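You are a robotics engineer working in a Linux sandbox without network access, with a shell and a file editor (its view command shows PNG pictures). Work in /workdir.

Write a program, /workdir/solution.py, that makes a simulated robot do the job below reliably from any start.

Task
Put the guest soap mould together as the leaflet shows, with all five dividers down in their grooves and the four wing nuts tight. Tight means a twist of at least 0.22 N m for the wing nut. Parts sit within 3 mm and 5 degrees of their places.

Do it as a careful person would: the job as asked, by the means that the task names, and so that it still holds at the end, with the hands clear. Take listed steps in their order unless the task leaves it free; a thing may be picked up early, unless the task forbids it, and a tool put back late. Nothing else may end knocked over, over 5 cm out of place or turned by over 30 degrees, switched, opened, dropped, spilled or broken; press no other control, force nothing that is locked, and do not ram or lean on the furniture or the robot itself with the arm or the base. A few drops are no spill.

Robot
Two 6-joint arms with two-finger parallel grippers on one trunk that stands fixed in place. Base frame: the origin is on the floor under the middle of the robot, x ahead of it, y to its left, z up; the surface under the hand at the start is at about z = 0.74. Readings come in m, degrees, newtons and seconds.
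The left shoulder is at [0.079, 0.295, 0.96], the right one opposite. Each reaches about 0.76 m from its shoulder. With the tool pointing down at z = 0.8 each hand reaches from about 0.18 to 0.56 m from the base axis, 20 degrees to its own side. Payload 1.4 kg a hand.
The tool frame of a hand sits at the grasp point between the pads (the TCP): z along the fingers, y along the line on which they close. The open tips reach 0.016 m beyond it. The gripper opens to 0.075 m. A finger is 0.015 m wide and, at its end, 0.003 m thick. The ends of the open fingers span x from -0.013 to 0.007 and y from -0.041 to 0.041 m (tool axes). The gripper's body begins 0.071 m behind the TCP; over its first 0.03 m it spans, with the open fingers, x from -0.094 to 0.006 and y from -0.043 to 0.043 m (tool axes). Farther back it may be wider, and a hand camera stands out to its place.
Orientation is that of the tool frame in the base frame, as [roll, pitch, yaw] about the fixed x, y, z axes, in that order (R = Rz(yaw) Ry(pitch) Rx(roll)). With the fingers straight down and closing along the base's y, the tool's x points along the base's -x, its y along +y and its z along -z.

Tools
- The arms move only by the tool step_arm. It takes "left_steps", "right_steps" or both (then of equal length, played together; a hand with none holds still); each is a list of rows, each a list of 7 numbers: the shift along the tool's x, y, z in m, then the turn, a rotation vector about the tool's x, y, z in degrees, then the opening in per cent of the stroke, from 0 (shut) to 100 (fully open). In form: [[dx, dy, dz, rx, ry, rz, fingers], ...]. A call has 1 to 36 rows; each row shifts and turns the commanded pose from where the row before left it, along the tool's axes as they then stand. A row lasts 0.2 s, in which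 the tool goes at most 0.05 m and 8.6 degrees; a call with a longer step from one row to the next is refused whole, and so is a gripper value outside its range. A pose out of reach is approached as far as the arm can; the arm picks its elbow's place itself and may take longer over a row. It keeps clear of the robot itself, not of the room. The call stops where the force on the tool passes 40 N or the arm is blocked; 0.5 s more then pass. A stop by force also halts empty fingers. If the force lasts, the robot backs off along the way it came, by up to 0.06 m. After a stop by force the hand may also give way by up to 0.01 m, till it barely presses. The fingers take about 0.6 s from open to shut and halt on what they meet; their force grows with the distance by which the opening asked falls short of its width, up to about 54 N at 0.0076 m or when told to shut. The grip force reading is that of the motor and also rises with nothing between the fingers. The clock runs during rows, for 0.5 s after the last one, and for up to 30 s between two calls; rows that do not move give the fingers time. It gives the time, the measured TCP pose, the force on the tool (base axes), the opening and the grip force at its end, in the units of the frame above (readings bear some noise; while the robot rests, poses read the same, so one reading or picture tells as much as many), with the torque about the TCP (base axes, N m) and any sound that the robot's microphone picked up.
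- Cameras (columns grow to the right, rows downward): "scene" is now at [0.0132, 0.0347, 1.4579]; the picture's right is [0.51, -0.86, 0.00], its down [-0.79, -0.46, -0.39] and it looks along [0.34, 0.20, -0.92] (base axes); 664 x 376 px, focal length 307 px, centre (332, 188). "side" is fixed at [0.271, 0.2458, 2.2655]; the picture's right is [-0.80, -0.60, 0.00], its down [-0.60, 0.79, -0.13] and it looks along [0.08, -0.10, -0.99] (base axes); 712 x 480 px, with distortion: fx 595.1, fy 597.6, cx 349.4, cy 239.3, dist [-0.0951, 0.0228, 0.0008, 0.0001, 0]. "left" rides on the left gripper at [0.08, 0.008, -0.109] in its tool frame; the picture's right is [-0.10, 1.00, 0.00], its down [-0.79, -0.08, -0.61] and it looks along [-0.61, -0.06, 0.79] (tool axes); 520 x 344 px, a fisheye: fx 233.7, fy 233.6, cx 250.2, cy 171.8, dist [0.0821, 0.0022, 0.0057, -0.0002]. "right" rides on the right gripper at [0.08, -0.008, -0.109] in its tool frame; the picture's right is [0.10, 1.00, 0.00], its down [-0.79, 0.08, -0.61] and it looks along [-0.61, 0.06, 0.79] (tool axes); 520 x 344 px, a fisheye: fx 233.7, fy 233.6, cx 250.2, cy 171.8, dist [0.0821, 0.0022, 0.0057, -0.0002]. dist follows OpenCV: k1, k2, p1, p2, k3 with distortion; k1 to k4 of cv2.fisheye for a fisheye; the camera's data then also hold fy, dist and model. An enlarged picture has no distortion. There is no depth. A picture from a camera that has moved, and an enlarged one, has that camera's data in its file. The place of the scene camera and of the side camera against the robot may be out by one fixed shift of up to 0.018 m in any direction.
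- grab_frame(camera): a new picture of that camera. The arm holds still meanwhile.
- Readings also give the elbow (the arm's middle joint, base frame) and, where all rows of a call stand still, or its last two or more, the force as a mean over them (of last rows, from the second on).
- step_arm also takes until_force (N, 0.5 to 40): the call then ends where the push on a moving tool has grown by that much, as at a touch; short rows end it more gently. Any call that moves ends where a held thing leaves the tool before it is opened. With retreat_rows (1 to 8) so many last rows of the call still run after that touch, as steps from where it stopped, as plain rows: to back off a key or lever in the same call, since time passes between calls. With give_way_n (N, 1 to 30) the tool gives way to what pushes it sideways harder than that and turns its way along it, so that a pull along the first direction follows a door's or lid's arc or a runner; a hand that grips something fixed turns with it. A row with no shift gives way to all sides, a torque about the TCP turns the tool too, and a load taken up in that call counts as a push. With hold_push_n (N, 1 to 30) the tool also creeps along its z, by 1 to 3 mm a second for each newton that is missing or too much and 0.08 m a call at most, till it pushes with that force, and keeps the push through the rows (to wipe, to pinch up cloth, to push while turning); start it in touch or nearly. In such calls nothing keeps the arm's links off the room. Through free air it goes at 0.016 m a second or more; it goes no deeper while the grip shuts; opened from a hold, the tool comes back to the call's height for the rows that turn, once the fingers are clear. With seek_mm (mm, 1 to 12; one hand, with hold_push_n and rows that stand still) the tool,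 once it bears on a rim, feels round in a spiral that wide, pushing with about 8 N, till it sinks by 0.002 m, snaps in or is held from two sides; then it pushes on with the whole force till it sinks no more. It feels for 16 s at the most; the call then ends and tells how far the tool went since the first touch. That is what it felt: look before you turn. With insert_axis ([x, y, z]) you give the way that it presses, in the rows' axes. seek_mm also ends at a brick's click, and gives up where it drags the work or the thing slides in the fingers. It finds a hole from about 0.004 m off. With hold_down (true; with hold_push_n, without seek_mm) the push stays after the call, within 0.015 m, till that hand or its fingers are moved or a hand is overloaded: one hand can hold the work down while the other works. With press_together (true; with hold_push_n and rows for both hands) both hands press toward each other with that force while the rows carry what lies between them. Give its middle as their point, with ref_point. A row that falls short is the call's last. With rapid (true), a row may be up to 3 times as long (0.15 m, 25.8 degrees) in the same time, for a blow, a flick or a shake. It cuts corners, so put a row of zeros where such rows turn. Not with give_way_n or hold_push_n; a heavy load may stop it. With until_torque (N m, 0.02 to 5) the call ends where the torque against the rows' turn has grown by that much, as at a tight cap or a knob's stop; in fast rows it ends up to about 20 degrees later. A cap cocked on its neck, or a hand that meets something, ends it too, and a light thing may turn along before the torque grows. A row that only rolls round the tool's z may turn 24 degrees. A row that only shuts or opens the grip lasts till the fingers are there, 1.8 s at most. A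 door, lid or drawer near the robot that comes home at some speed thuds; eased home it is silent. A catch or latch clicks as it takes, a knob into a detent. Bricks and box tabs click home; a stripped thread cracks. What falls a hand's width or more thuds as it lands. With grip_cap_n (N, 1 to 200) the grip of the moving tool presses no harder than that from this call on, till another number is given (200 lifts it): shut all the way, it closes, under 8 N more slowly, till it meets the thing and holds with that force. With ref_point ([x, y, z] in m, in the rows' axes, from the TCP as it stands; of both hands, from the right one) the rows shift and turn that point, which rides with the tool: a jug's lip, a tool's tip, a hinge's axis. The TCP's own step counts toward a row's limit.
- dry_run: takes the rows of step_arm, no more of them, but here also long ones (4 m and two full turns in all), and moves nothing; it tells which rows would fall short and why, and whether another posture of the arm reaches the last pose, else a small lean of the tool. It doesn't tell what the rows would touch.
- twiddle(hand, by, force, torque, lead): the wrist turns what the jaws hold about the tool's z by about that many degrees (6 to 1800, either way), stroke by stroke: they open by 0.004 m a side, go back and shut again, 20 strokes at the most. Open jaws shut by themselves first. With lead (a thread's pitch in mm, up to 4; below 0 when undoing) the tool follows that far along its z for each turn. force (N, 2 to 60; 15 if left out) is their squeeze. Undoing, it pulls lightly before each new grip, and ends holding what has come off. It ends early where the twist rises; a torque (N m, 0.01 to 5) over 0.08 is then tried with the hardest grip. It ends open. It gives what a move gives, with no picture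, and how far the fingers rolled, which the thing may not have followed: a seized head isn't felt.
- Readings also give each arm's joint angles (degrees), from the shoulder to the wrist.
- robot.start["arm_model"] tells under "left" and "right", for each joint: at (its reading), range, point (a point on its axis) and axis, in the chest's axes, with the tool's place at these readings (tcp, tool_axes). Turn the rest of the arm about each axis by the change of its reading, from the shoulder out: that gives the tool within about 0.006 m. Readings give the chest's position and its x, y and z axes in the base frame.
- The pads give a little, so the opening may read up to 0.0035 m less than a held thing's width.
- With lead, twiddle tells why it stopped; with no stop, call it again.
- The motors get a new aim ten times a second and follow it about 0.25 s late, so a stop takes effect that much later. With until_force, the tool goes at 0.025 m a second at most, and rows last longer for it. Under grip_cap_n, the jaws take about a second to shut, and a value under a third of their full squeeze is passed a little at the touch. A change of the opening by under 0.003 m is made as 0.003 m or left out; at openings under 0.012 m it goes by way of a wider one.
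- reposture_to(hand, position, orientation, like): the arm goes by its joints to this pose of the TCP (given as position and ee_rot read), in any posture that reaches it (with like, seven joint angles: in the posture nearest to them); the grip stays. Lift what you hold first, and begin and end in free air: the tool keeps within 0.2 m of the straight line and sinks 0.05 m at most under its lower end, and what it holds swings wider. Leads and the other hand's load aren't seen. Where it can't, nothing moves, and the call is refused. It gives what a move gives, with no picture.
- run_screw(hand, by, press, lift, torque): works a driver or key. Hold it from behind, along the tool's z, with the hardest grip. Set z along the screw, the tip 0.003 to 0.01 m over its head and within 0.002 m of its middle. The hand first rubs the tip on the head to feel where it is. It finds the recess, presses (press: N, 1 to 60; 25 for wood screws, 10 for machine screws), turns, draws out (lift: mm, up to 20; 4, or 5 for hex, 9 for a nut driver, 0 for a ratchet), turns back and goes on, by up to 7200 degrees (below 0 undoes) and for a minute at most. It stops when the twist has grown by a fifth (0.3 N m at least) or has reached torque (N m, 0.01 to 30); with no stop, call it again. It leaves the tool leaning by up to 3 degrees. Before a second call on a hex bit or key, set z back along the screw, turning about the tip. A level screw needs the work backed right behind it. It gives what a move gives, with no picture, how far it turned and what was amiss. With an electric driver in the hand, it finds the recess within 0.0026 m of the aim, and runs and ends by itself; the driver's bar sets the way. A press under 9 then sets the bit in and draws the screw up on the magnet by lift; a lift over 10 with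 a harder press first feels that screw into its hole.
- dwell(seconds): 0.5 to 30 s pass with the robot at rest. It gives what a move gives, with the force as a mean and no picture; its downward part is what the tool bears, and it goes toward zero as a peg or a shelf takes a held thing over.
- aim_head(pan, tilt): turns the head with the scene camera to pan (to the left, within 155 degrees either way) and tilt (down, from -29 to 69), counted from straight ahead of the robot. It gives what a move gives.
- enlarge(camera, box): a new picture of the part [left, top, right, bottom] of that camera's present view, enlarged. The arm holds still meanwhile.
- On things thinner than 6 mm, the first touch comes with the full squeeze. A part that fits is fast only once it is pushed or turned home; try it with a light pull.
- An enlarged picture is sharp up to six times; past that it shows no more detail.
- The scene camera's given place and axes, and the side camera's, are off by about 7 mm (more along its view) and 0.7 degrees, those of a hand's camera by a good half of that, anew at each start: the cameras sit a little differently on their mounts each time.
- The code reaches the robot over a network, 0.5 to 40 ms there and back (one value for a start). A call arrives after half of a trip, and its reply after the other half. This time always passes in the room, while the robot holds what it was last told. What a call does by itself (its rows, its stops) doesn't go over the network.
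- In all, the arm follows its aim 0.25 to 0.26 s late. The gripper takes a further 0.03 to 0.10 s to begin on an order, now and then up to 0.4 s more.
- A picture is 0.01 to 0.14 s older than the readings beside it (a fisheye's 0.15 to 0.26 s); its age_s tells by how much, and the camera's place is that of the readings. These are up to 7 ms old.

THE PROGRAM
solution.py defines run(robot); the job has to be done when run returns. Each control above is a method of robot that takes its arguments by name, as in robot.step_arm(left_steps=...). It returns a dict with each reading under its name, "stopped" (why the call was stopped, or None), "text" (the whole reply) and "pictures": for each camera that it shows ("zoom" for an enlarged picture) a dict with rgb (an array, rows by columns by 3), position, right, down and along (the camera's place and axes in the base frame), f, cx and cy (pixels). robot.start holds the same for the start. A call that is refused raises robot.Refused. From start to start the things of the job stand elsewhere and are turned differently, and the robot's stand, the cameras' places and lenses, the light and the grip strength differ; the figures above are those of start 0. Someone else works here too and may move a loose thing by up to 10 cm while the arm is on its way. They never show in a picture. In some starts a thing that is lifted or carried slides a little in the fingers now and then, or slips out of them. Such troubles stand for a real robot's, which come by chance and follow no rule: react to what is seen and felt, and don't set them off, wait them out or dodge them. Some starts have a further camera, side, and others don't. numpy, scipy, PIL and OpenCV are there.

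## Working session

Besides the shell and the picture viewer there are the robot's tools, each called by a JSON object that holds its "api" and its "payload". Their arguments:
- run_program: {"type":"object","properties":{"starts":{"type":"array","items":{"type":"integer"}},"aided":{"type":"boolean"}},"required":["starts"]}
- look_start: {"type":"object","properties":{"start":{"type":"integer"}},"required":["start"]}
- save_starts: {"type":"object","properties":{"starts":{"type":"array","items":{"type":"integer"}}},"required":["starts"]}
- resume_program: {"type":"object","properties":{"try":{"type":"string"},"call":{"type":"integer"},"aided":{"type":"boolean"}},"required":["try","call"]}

Start 0 reads:
clock: 0.0
left_position: [0.33, 0.2155, 0.9817]
left_ee_rot: [-179.4, 0.1, 179.9]
left_force: [-0.3, -0.5, 0.2]
left_torque: [-0.01, 0.03, 0.0]
left_gripper_width: 0.0749
left_grip_force: 0.0
left_joint angles: [14.8, 11.4, 0.0, 91.6, 76.8, 89.4, 14.7]
left_elbow: [0.1302, 0.2817, 1.219]
right_position: [0.2775, -0.4413, 1.014]
right_ee_rot: [-179.1, -0.2, 179.8]
right_force: [0.8, 1.0, 0.2]
right_torque: [-0.04, -0.01, 0.0]
right_gripper_width: 0.0749
right_grip_force: 0.1
right_joint angles: [-27.9, 5.7, 0.0, 90.9, 83.2, 90.9, -27.7]
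right_elbow: [0.1013, -0.322, 1.2229]
chest position: [-0.0001, 0.0001, 0.96]
chest axes: [[1.0, 0.0, 0.0], [0.0, 1.0, 0.0], [0.0, 0.0, 1.0]]
head pan, tilt: [30.4, 66.9]
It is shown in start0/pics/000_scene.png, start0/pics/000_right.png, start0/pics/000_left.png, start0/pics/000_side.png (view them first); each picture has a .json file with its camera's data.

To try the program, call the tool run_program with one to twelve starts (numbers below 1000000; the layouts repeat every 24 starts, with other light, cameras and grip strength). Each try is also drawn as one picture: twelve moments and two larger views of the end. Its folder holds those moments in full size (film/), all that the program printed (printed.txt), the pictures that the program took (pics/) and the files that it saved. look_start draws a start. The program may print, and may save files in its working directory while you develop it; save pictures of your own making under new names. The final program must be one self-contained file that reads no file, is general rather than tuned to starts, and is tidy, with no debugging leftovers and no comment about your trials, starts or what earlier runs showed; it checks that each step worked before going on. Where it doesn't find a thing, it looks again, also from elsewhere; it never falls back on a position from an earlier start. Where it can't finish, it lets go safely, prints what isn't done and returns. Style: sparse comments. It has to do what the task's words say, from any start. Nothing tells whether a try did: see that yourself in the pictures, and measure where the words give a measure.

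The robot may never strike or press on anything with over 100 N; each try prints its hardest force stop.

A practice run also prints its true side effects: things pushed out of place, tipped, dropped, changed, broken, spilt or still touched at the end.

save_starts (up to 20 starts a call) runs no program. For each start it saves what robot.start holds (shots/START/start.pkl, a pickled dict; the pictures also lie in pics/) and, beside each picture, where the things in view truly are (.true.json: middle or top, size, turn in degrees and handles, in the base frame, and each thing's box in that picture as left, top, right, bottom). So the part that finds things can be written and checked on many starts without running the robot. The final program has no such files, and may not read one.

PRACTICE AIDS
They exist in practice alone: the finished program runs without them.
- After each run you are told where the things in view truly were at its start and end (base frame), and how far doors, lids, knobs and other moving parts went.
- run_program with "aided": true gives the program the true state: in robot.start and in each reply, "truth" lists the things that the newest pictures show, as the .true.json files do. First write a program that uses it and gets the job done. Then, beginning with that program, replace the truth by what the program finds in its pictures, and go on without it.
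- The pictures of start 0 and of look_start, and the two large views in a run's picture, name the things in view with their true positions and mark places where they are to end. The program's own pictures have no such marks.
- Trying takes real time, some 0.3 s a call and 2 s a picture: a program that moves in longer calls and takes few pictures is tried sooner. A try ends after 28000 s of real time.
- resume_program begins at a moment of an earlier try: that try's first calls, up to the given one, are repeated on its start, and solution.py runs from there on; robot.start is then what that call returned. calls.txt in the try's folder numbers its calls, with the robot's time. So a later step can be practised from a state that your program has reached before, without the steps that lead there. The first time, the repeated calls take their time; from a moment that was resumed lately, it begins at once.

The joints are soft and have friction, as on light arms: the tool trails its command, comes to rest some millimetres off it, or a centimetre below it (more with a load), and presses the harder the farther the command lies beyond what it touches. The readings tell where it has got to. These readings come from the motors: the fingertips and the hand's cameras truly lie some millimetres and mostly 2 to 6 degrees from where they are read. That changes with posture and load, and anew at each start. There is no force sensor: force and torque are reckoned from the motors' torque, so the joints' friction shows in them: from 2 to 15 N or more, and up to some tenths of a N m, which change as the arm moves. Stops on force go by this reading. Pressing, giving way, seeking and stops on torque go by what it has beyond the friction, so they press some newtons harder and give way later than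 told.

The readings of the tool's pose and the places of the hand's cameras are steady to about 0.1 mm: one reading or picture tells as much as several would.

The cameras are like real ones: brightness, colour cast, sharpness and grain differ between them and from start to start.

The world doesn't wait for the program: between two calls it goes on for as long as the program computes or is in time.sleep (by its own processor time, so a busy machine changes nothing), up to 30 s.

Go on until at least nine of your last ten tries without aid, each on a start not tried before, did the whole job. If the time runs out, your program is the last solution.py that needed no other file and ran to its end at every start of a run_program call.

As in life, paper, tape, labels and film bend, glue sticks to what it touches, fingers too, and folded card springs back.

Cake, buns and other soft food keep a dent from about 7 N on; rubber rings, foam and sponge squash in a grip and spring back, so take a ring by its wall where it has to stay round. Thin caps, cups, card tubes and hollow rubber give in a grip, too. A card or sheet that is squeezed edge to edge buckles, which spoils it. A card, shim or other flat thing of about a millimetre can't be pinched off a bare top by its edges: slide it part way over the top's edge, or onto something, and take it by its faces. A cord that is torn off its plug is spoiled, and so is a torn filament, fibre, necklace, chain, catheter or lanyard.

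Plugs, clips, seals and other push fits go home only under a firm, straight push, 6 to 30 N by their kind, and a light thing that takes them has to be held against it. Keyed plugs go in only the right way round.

```bash
cd /workdir; ls -laR . | head -50; for f in start0/pics/*.json; do echo $f; cat $f; echo; done; nproc; free -g; python3 -V
```

```text
.:
total 16
drwxr-xr-x  4 agent agent 4096 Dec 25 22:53 .
drwxr-xr-x 22 root  root  4096 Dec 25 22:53 ..
drwxr-xr-x  2 agent agent 4096 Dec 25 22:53 pics
drwxr-xr-x  3 agent agent 4096 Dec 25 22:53 start0

./pics:
total 8
drwxr-xr-x 2 agent agent 4096 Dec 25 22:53 .
drwxr-xr-x 4 agent agent 4096 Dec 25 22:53 ..

./start0:
total 12
drwxr-xr-x 3 agent agent 4096 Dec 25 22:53 .
drwxr-xr-x 4 agent agent 4096 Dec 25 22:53 ..
drwxr-xr-x 2 agent agent 4096 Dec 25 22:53 pics

./start0/pics:
total 1444
drwxr-xr-x 2 agent agent   4096 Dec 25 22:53 .
drwxr-xr-x 3 agent agent   4096 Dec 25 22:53 ..
-rw-r--r-- 1 agent agent    274 Jan  1  1970 000_left.json
-rw-r--r-- 1 agent agent 249345 Jan  1  1970 000_left.png
-rw-r--r-- 1 agent agent    275 Jan  1  1970 000_right.json
-rw-r--r-- 1 agent agent 269065 Jan  1  1970 000_right.png
-rw-r--r-- 1 agent agent    198 Jan  1  1970 000_scene.json
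-rw-r--r-- 1 agent agent 404477 Jan  1  1970 000_scene.png
-rw-r--r-- 1 agent agent    274 Jan  1  1970 000_side.json
-rw-r--r-- 1 agent agent 525748 Jan  1  1970 000_side.png
start0/pics/000_left.json
{"position": [0.2493, 0.2242, 1.0917], "right": [0.0997, 0.995, -0.0103], "down": [0.7872, -0.0725, 0.6125], "along": [0.6086, -0.0691, -0.7904], "f": 233.7, "cx": 250.2, "cy": 171.8, "fy": 233.6, "dist": [0.0821, 0.0022, 0.0057, -0.0002], "model": "fisheye", "age_s": 0.21}
start0/pics/000_right.json
{"position": [0.1993, -0.4482, 1.1242], "right": [-0.094, 0.9955, -0.0138], "down": [0.7904, 0.0831, 0.6068], "along": [0.6053, 0.0461, -0.7947], "f": 233.7, "cx": 250.2, "cy": 171.8, "fy": 233.6, "dist": [0.0821, 0.0022, 0.0057, -0.0002], "model": "fisheye", "age_s": 0.234}
start0/pics/000_scene.json
{"position": [0.0132, 0.0347, 1.4579], "right": [0.5056, -0.8628, 0.0], "down": [-0.7935, -0.4649, -0.3928], "along": [0.3389, 0.1986, -0.9196], "f": 307.0, "cx": 332.0, "cy": 188.0, "age_s": 0.047}
start0/pics/000_side.json
{"position": [0.271, 0.2458, 2.2655], "right": [-0.7986, -0.6018, 0.0], "down": [-0.597, 0.7923, -0.1255], "along": [0.0755, -0.1002, -0.9921], "f": 595.1, "cx": 349.4, "cy": 239.3, "fy": 597.6, "dist": [-0.0951, 0.0228, 0.0008, 0.0001, 0], "model": "radial", "age_s": 0.09}
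2
               total        used        free      shared  buff/cache   available
Mem:               3           0           3           0           0           3
Swap:              0           0           0
Python 3.13.15
```

View /workdir/start0/pics/000_scene.png

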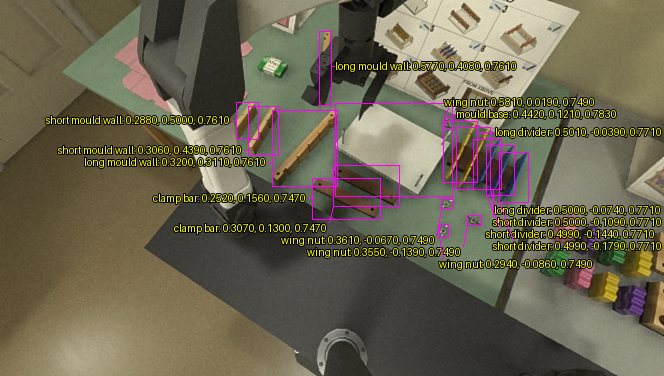

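View /workdir/start0/pics/000_right.png

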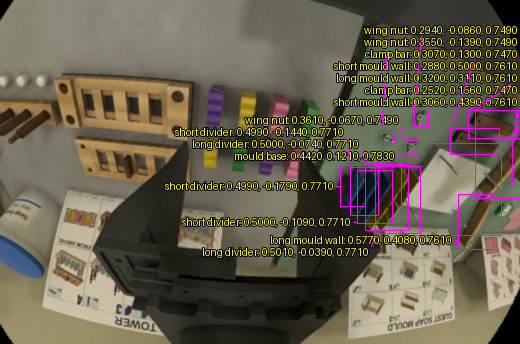

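View /workdir/start0/pics/000_left.png

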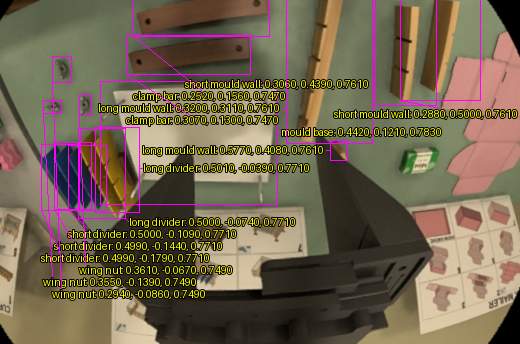

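View /workdir/start0/pics/000_side.png

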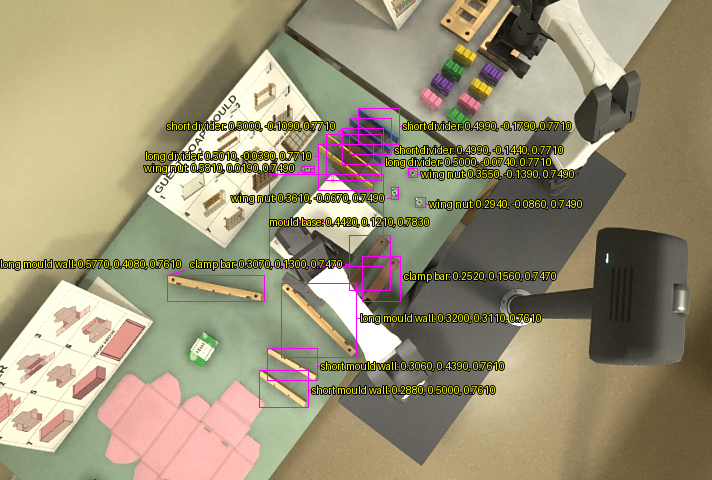

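{"api": "save_starts", "payload": {"starts": [0,1,2,3,4,5,6,7,8,9,10,11,12,13,14,15,16,17,18,19]}}

```text
shots/0: start.pkl, pics/000_scene.true.json, pics/000_right.true.json, pics/000_left.true.json, pics/000_side.true.json
shots/1: start.pkl, pics/000_scene.true.json, pics/000_right.true.json, pics/000_left.true.json, pics/000_side.true.json
shots/2: start.pkl, pics/000_scene.true.json, pics/000_right.true.json, pics/000_left.true.json, pics/000_side.true.json
shots/3: start.pkl, pics/000_scene.true.json, pics/000_right.true.json, pics/000_left.true.json, pics/000_side.true.json
shots/4: start.pkl, pics/000_scene.true.json, pics/000_right.true.json, pics/000_left.true.json, pics/000_side.true.json
shots/5: start.pkl, pics/000_scene.true.json, pics/000_right.true.json, pics/000_left.true.json, pics/000_side.true.json
shots/6: start.pkl, pics/000_scene.true.json, pics/000_right.true.json, pics/000_left.true.json, pics/000_side.true.json
shots/7: start.pkl, pics/000_scene.true.json, pics/000_right.true.json, pics/000_left.true.json, pics/000_side.true.json
shots/8: start.pkl, pics/000_scene.true.json, pics/000_right.true.json, pics/000_left.true.json, pics/000_side.true.json
shots/9: start.pkl, pics/000_scene.true.json, pics/000_right.true.json, pics/000_left.true.json, pics/000_side.true.json
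shots/10: start.pkl, pics/000_scene.true.json, pics/000_right.true.json, pics/000_left.true.json, pics/000_side.true.json
shots/11: start.pkl, pics/000_scene.true.json, pics/000_right.true.json, pics/000_left.true.json, pics/000_side.true.json
shots/12: start.pkl, pics/000_scene.true.json, pics/000_right.true.json, pics/000_left.true.json, pics/000_side.true.json
shots/13: start.pkl, pics/000_scene.true.json, pics/000_right.true.json, pics/000_left.true.json, pics/000_side.true.json
shots/14: start.pkl, pics/000_scene.true.json, pics/000_right.true.json, pics/000_left.true.json, pics/000_side.true.json
shots/15: start.pkl, pics/000_scene.true.json, pics/000_right.true.json, pics/000_left.true.json, pics/000_side.true.json
shots/16: start.pkl, pics/000_scene.true.json, pics/000_right.true.json, pics/000_left.true.json, pics/000_side.true.json
shots/17: start.pkl, pics/000_scene.true.json, pics/000_right.true.json, pics/000_left.true.json, pics/000_side.true.json
shots/18: start.pkl, pics/000_scene.true.json, pics/000_right.true.json, pics/000_left.true.json, pics/000_side.true.json
shots/19: start.pkl, pics/000_scene.true.json, pics/000_right.true.json, pics/000_left.true.json, pics/000_side.true.json
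```

{"api": "save_starts", "payload": {"starts": [20,21,22,23]}}

```text
shots/20: start.pkl, pics/000_scene.true.json, pics/000_right.true.json, pics/000_left.true.json, pics/000_side.true.json
shots/21: start.pkl, pics/000_scene.true.json, pics/000_right.true.json, pics/000_left.true.json, pics/000_side.true.json
shots/22: start.pkl, pics/000_scene.true.json, pics/000_right.true.json, pics/000_left.true.json, pics/000_side.true.json
shots/23: start.pkl, pics/000_scene.true.json, pics/000_right.true.json, pics/000_left.true.json, pics/000_side.true.json
```

```bash
cd /workdir; ls shots/0 shots/0/pics; cat shots/0/pics/000_side.true.json; echo; python3 -c "
import pickle
d=pickle.load(open('shots/0/start.pkl','rb'))
for k,v in d.items():
    if k=='pictures':
        for c,p in v.items(): print(c,{kk:(vv if kk!='rgb' else vv.shape) for kk,vv in p.items()})
    else: print(k,':',v)
"; python3 -c "import cv2,scipy,numpy;print(cv2.__version__,scipy.__version__,numpy.__version__)"; pip list 2>/dev/null; which gcc g++ cc
```

```text
shots/0:
pics
start.pkl

shots/0/pics:
000_left.json
000_left.png
000_left.true.json
000_right.json
000_right.png
000_right.true.json
000_scene.json
000_scene.png
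000_scene.true.json
000_side.json
000_side.png
000_side.true.json
{"time_s": 0.0, "things": [{"name": "mould base", "centre": [0.442, 0.121, 0.783], "size": [0.248, 0.176, 0.087], "yaw": -95.0, "tilt": 0, "foot_top_z": [0.74, 0.827], "box": [269, 174, 383, 266]}, {"name": "long mould wall", "centre": [0.577, 0.408, 0.761], "size": [0.244, 0.018, 0.042], "yaw": 26.0, "tilt": 0, "foot_top_z": [0.74, 0.782], "box": [167, 275, 264, 301]}, {"name": "short mould wall", "centre": [0.306, 0.439, 0.761], "size": [0.135, 0.012, 0.042], "yaw": -172.0, "tilt": 0, "foot_top_z": [0.74, 0.782], "box": [267, 348, 317, 380]}, {"name": "clamp bar", "centre": [0.252, 0.156, 0.747], "size": [0.172, 0.03, 0.015], "yaw": -87.0, "tilt": 0, "foot_top_z": [0.74, 0.755], "box": [362, 256, 400, 301]}, {"name": "long mould wall", "centre": [0.32, 0.311, 0.761], "size": [0.244, 0.018, 0.042], "yaw": 173.0, "tilt": 0, "foot_top_z": [0.74, 0.782], "box": [281, 283, 356, 357]}, {"name": "short mould wall", "centre": [0.288, 0.5, 0.761], "size": [0.135, 0.012, 0.042], "yaw": 3.0, "tilt": 0, "foot_top_z": [0.74, 0.782], "box": [259, 370, 308, 407]}, {"name": "clamp bar", "centre": [0.307, 0.13, 0.747], "size": [0.172, 0.03, 0.015], "yaw": -89.0, "tilt": 0, "foot_top_z": [0.74, 0.755], "box": [349, 235, 390, 290]}, {"name": "long divider", "centre": [0.501, -0.039, 0.771], "size": [0.177, 0.003, 0.05], "yaw": -1.0, "tilt": 0, "foot_top_z": [0.746, 0.796], "box": [318, 144, 373, 190]}, {"name": "long divider", "centre": [0.5, -0.074, 0.771], "size": [0.177, 0.003, 0.05], "yaw": -1.0, "tilt": 0, "foot_top_z": [0.746, 0.796], "box": [326, 134, 381, 180]}, {"name": "short divider", "centre": [0.5, -0.109, 0.771], "size": [0.133, 0.003, 0.05], "yaw": -1.0, "tilt": 0, "foot_top_z": [0.746, 0.796], "box": [342,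 128, 383, 164]}, {"name": "short divider", "centre": [0.499, -0.144, 0.771], "size": [0.133, 0.003, 0.05], "yaw": -1.0, "tilt": 0, "foot_top_z": [0.746, 0.796], "box": [349, 118, 391, 154]}, {"name": "short divider", "centre": [0.499, -0.179, 0.771], "size": [0.133, 0.003, 0.05], "yaw": -1.0, "tilt": 0, "foot_top_z": [0.746, 0.796], "box": [358, 108, 399, 144]}, {"name": "wing nut", "centre": [0.361, -0.067, 0.749], "size": [0.034, 0.015, 0.018], "yaw": 155.0, "tilt": 0, "foot_top_z": [0.74, 0.758], "box": [391, 187, 398, 199]}, {"name": "wing nut", "centre": [0.355, -0.139, 0.749], "size": [0.034, 0.015, 0.018], "yaw": -99.0, "tilt": 0, "foot_top_z": [0.74, 0.758], "box": [408, 168, 417, 177]}, {"name": "wing nut", "centre": [0.581, 0.019, 0.749], "size": [0.034, 0.015, 0.018], "yaw": -132.0, "tilt": 0, "foot_top_z": [0.74, 0.758], "box": [301, 166, 314, 172]}, {"name": "wing nut", "centre": [0.294, -0.086, 0.749], "size": [0.034, 0.015, 0.018], "yaw": -4.0, "tilt": 0, "foot_top_z": [0.74, 0.758], "box": [415, 197, 425, 207]}]}
stopped : None
text : clock: 0.0
left_position: [0.33, 0.2155, 0.9817]
left_ee_rot: [-179.4, 0.1, 179.9]
left_force: [-0.3, -0.5, 0.2]
left_torque: [-0.01, 0.03, 0.0]
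left_gripper_width: 0.0749
left_grip_force: 0.0
left_joint angles: [14.8, 11.4, 0.0, 91.6, 76.8, 89.4, 14.7]
left_elbow: [0.1302, 0.2817, 1.219]
right_position: [0.2775, -0.4413, 1.014]
right_ee_rot: [-179.1, -0.2, 179.8]
right_force: [0.8, 1.0, 0.2]
right_torque: [-0.04, -0.01, 0.0]
right_gripper_width: 0.0749
right_grip_force: 0.1
right_joint angles: [-27.9, 5.7, 0.0, 90.9, 83.2, 90.9, -27.7]
right_elbow: [0.1013, -0.322, 1.2229]
chest position: [-0.0001, 0.0001, 0.96]
chest axes: [[1.0, 0.0, 0.0], [0.0, 1.0, 0.0], [0.0, 0.0, 1.0]]
head pan, tilt: [30.4, 66.9]
clock : 0.0
left_position : [0.33, 0.2155, 0.9817]
left_ee_rot : [-179.4, 0.1, 179.9]
left_force : [-0.3, -0.5, 0.2]
left_torque : [-0.01, 0.03, 0.0]
left_gripper_width : 0.0749
left_grip_force : 0.0
left_joint angles : [14.8, 11.4, 0.0, 91.6, 76.8, 89.4, 14.7]
left_elbow : [0.1302, 0.2817, 1.219]
right_position : [0.2775, -0.4413, 1.014]
right_ee_rot : [-179.1, -0.2, 179.8]
right_force : [0.8, 1.0, 0.2]
right_torque : [-0.04, -0.01, 0.0]
right_gripper_width : 0.0749
right_grip_force : 0.1
right_joint angles : [-27.9, 5.7, 0.0, 90.9, 83.2, 90.9, -27.7]
right_elbow : [0.1013, -0.322, 1.2229]
chest position : [-0.0001, 0.0001, 0.96]
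chest axes : [[1.0, 0.0, 0.0], [0.0, 1.0, 0.0], [0.0, 0.0, 1.0]]
head pan, tilt : [30.4, 66.9]
scene {'position': array([0.0132, 0.0347, 1.4579]), 'right': array([ 0.5056, -0.8628,  0.    ]), 'down': array([-0.7935, -0.4649, -0.3928]), 'along': array([ 0.3389,  0.1986, -0.9196]), 'f': 307.0, 'cx': 332.0, 'cy': 188.0, 'age_s': 0.047, 'rgb': (376, 664, 3)}
right {'position': array([ 0.1993, -0.4482,  1.1242]), 'right': array([-0.094 ,  0.9955, -0.0138]), 'down': array([0.7904, 0.0831, 0.6068]), 'along': array([ 0.6053,  0.0461, -0.7947]), 'f': 233.7, 'cx': 250.2, 'cy': 171.8, 'fy': 233.6, 'dist': array([ 0.0821,  0.0022,  0.0057, -0.0002]), 'model': 'fisheye', 'age_s': 0.234, 'rgb': (344, 520, 3)}
left {'position': array([0.2493, 0.2242, 1.0917]), 'right': array([ 0.0997,  0.995 , -0.0103]), 'down': array([ 0.7872, -0.0725,  0.6125]), 'along': array([ 0.6086, -0.0691, -0.7904]), 'f': 233.7, 'cx': 250.2, 'cy': 171.8, 'fy': 233.6, 'dist': array([ 0.0821,  0.0022,  0.0057, -0.0002]), 'model': 'fisheye', 'age_s': 0.21, 'rgb': (344, 520, 3)}
side {'position': array([0.271 , 0.2458, 2.2655]), 'right': array([-0.7986, -0.6018,  0.    ]), 'down': array([-0.597 ,  0.7923, -0.1255]), 'along': array([ 0.0755, -0.1002, -0.9921]), 'f': 595.1, 'cx': 349.4, 'cy': 239.3, 'fy': 597.6, 'dist': array([-0.0951,  0.0228,  0.0008,  0.0001,  0.    ]), 'model': 'radial', 'age_s': 0.09, 'rgb': (480, 712, 3)}
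arm_model : {'left': {'at': [14.81, 11.42, 0.0, 91.58, 76.78, 89.42, 14.68], 'range': [[-148.0, 173.0], [-88.0, 118.0], [0.0, 0.0], [2.0, 175.0], [-88.0, 88.0], [2.0, 178.0], [-118.0, 118.0]], 'point': [[0.06, 0.3, -0.0409], [0.0793, 0.2949, 0.0], [0.0793, 0.2949, 0.0], [0.1299, 0.2815, 0.2588], [0.3737, 0.217, 0.2621], [0.4122, 0.2069, 0.1882], [0.374, 0.2166, 0.1528]], 'axis': [[0.0, 0.0, -1.0], [0.2556, 0.9668, 0.0], [0.0, 0.0, 0.0], [0.2556, 0.9668, 0.0], [0.2556, 0.9668, 0.0], [0.9668, -0.2556, 0.0038], [-0.0011, 0.0108, 0.9999]], 'slides': [False, False, False, False, False, False, False], 'tcp': [0.3302, 0.2153, 0.0218], 'tool_axes': [[-1.0, 0.0022, -0.0011], [0.0022, 0.9999, -0.0108], [0.0011, -0.0108, -0.9999]]}, 'right': {'at': [-27.91, 5.68, 0.0, 90.93, 83.17, 90.85, -27.71], 'range': [[-148.0, 173.0], [-88.0, 118.0], [0.0, 0.0], [2.0, 175.0], [-88.0, 88.0], [2.0, 178.0], [-118.0, 118.0]], 'point': [[0.06, -0.3, -0.0409], [0.0777, -0.3093, 0.0], [0.0777, -0.3093, 0.0], [0.1008, -0.3216, 0.2627], [0.322, -0.4387, 0.2941], [0.3571, -0.4574, 0.2203], [0.3221, -0.4394, 0.1848]], 'axis': [[0.0, 0.0, 1.0], [0.468, 0.8837, 0.0], [0.0, 0.0, 0.0], [0.468, 0.8837, 0.0], [0.468, 0.8837, 0.0], [-0.8837, 0.468, -0.0039], [-0.0035, -0.0149, -0.9999]], 'slides': [False, False, False, False, False, False, False], 'tcp': [0.2776, -0.4412, 0.054], 'tool_axes': [[-1.0, 0.0035, 0.0035], [0.0035, 0.9999, -0.015], [-0.0035, -0.0149, -0.9999]]}}
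4.12.0 1.16.1 2.3.5which: no gcc in (/usr/local/sbin:/usr/local/bin:/usr/sbin:/usr/bin:/sbin:/bin)
which: no g++ in (/usr/local/sbin:/usr/local/bin:/usr/sbin:/usr/bin:/sbin:/bin)
which: no cc in (/usr/local/sbin:/usr/local/bin:/usr/sbin:/usr/bin:/sbin:/bin)
```

```bash
cd /workdir; cat > solution.py <<'E'
def run(robot):
    r = robot.aim_head(pan=10, tilt=45)
    print(r['text'])
    r = robot.grab_frame(camera='scene')
    print(r['text'])
    print(r.keys())
E

```

```text
(no output)
```

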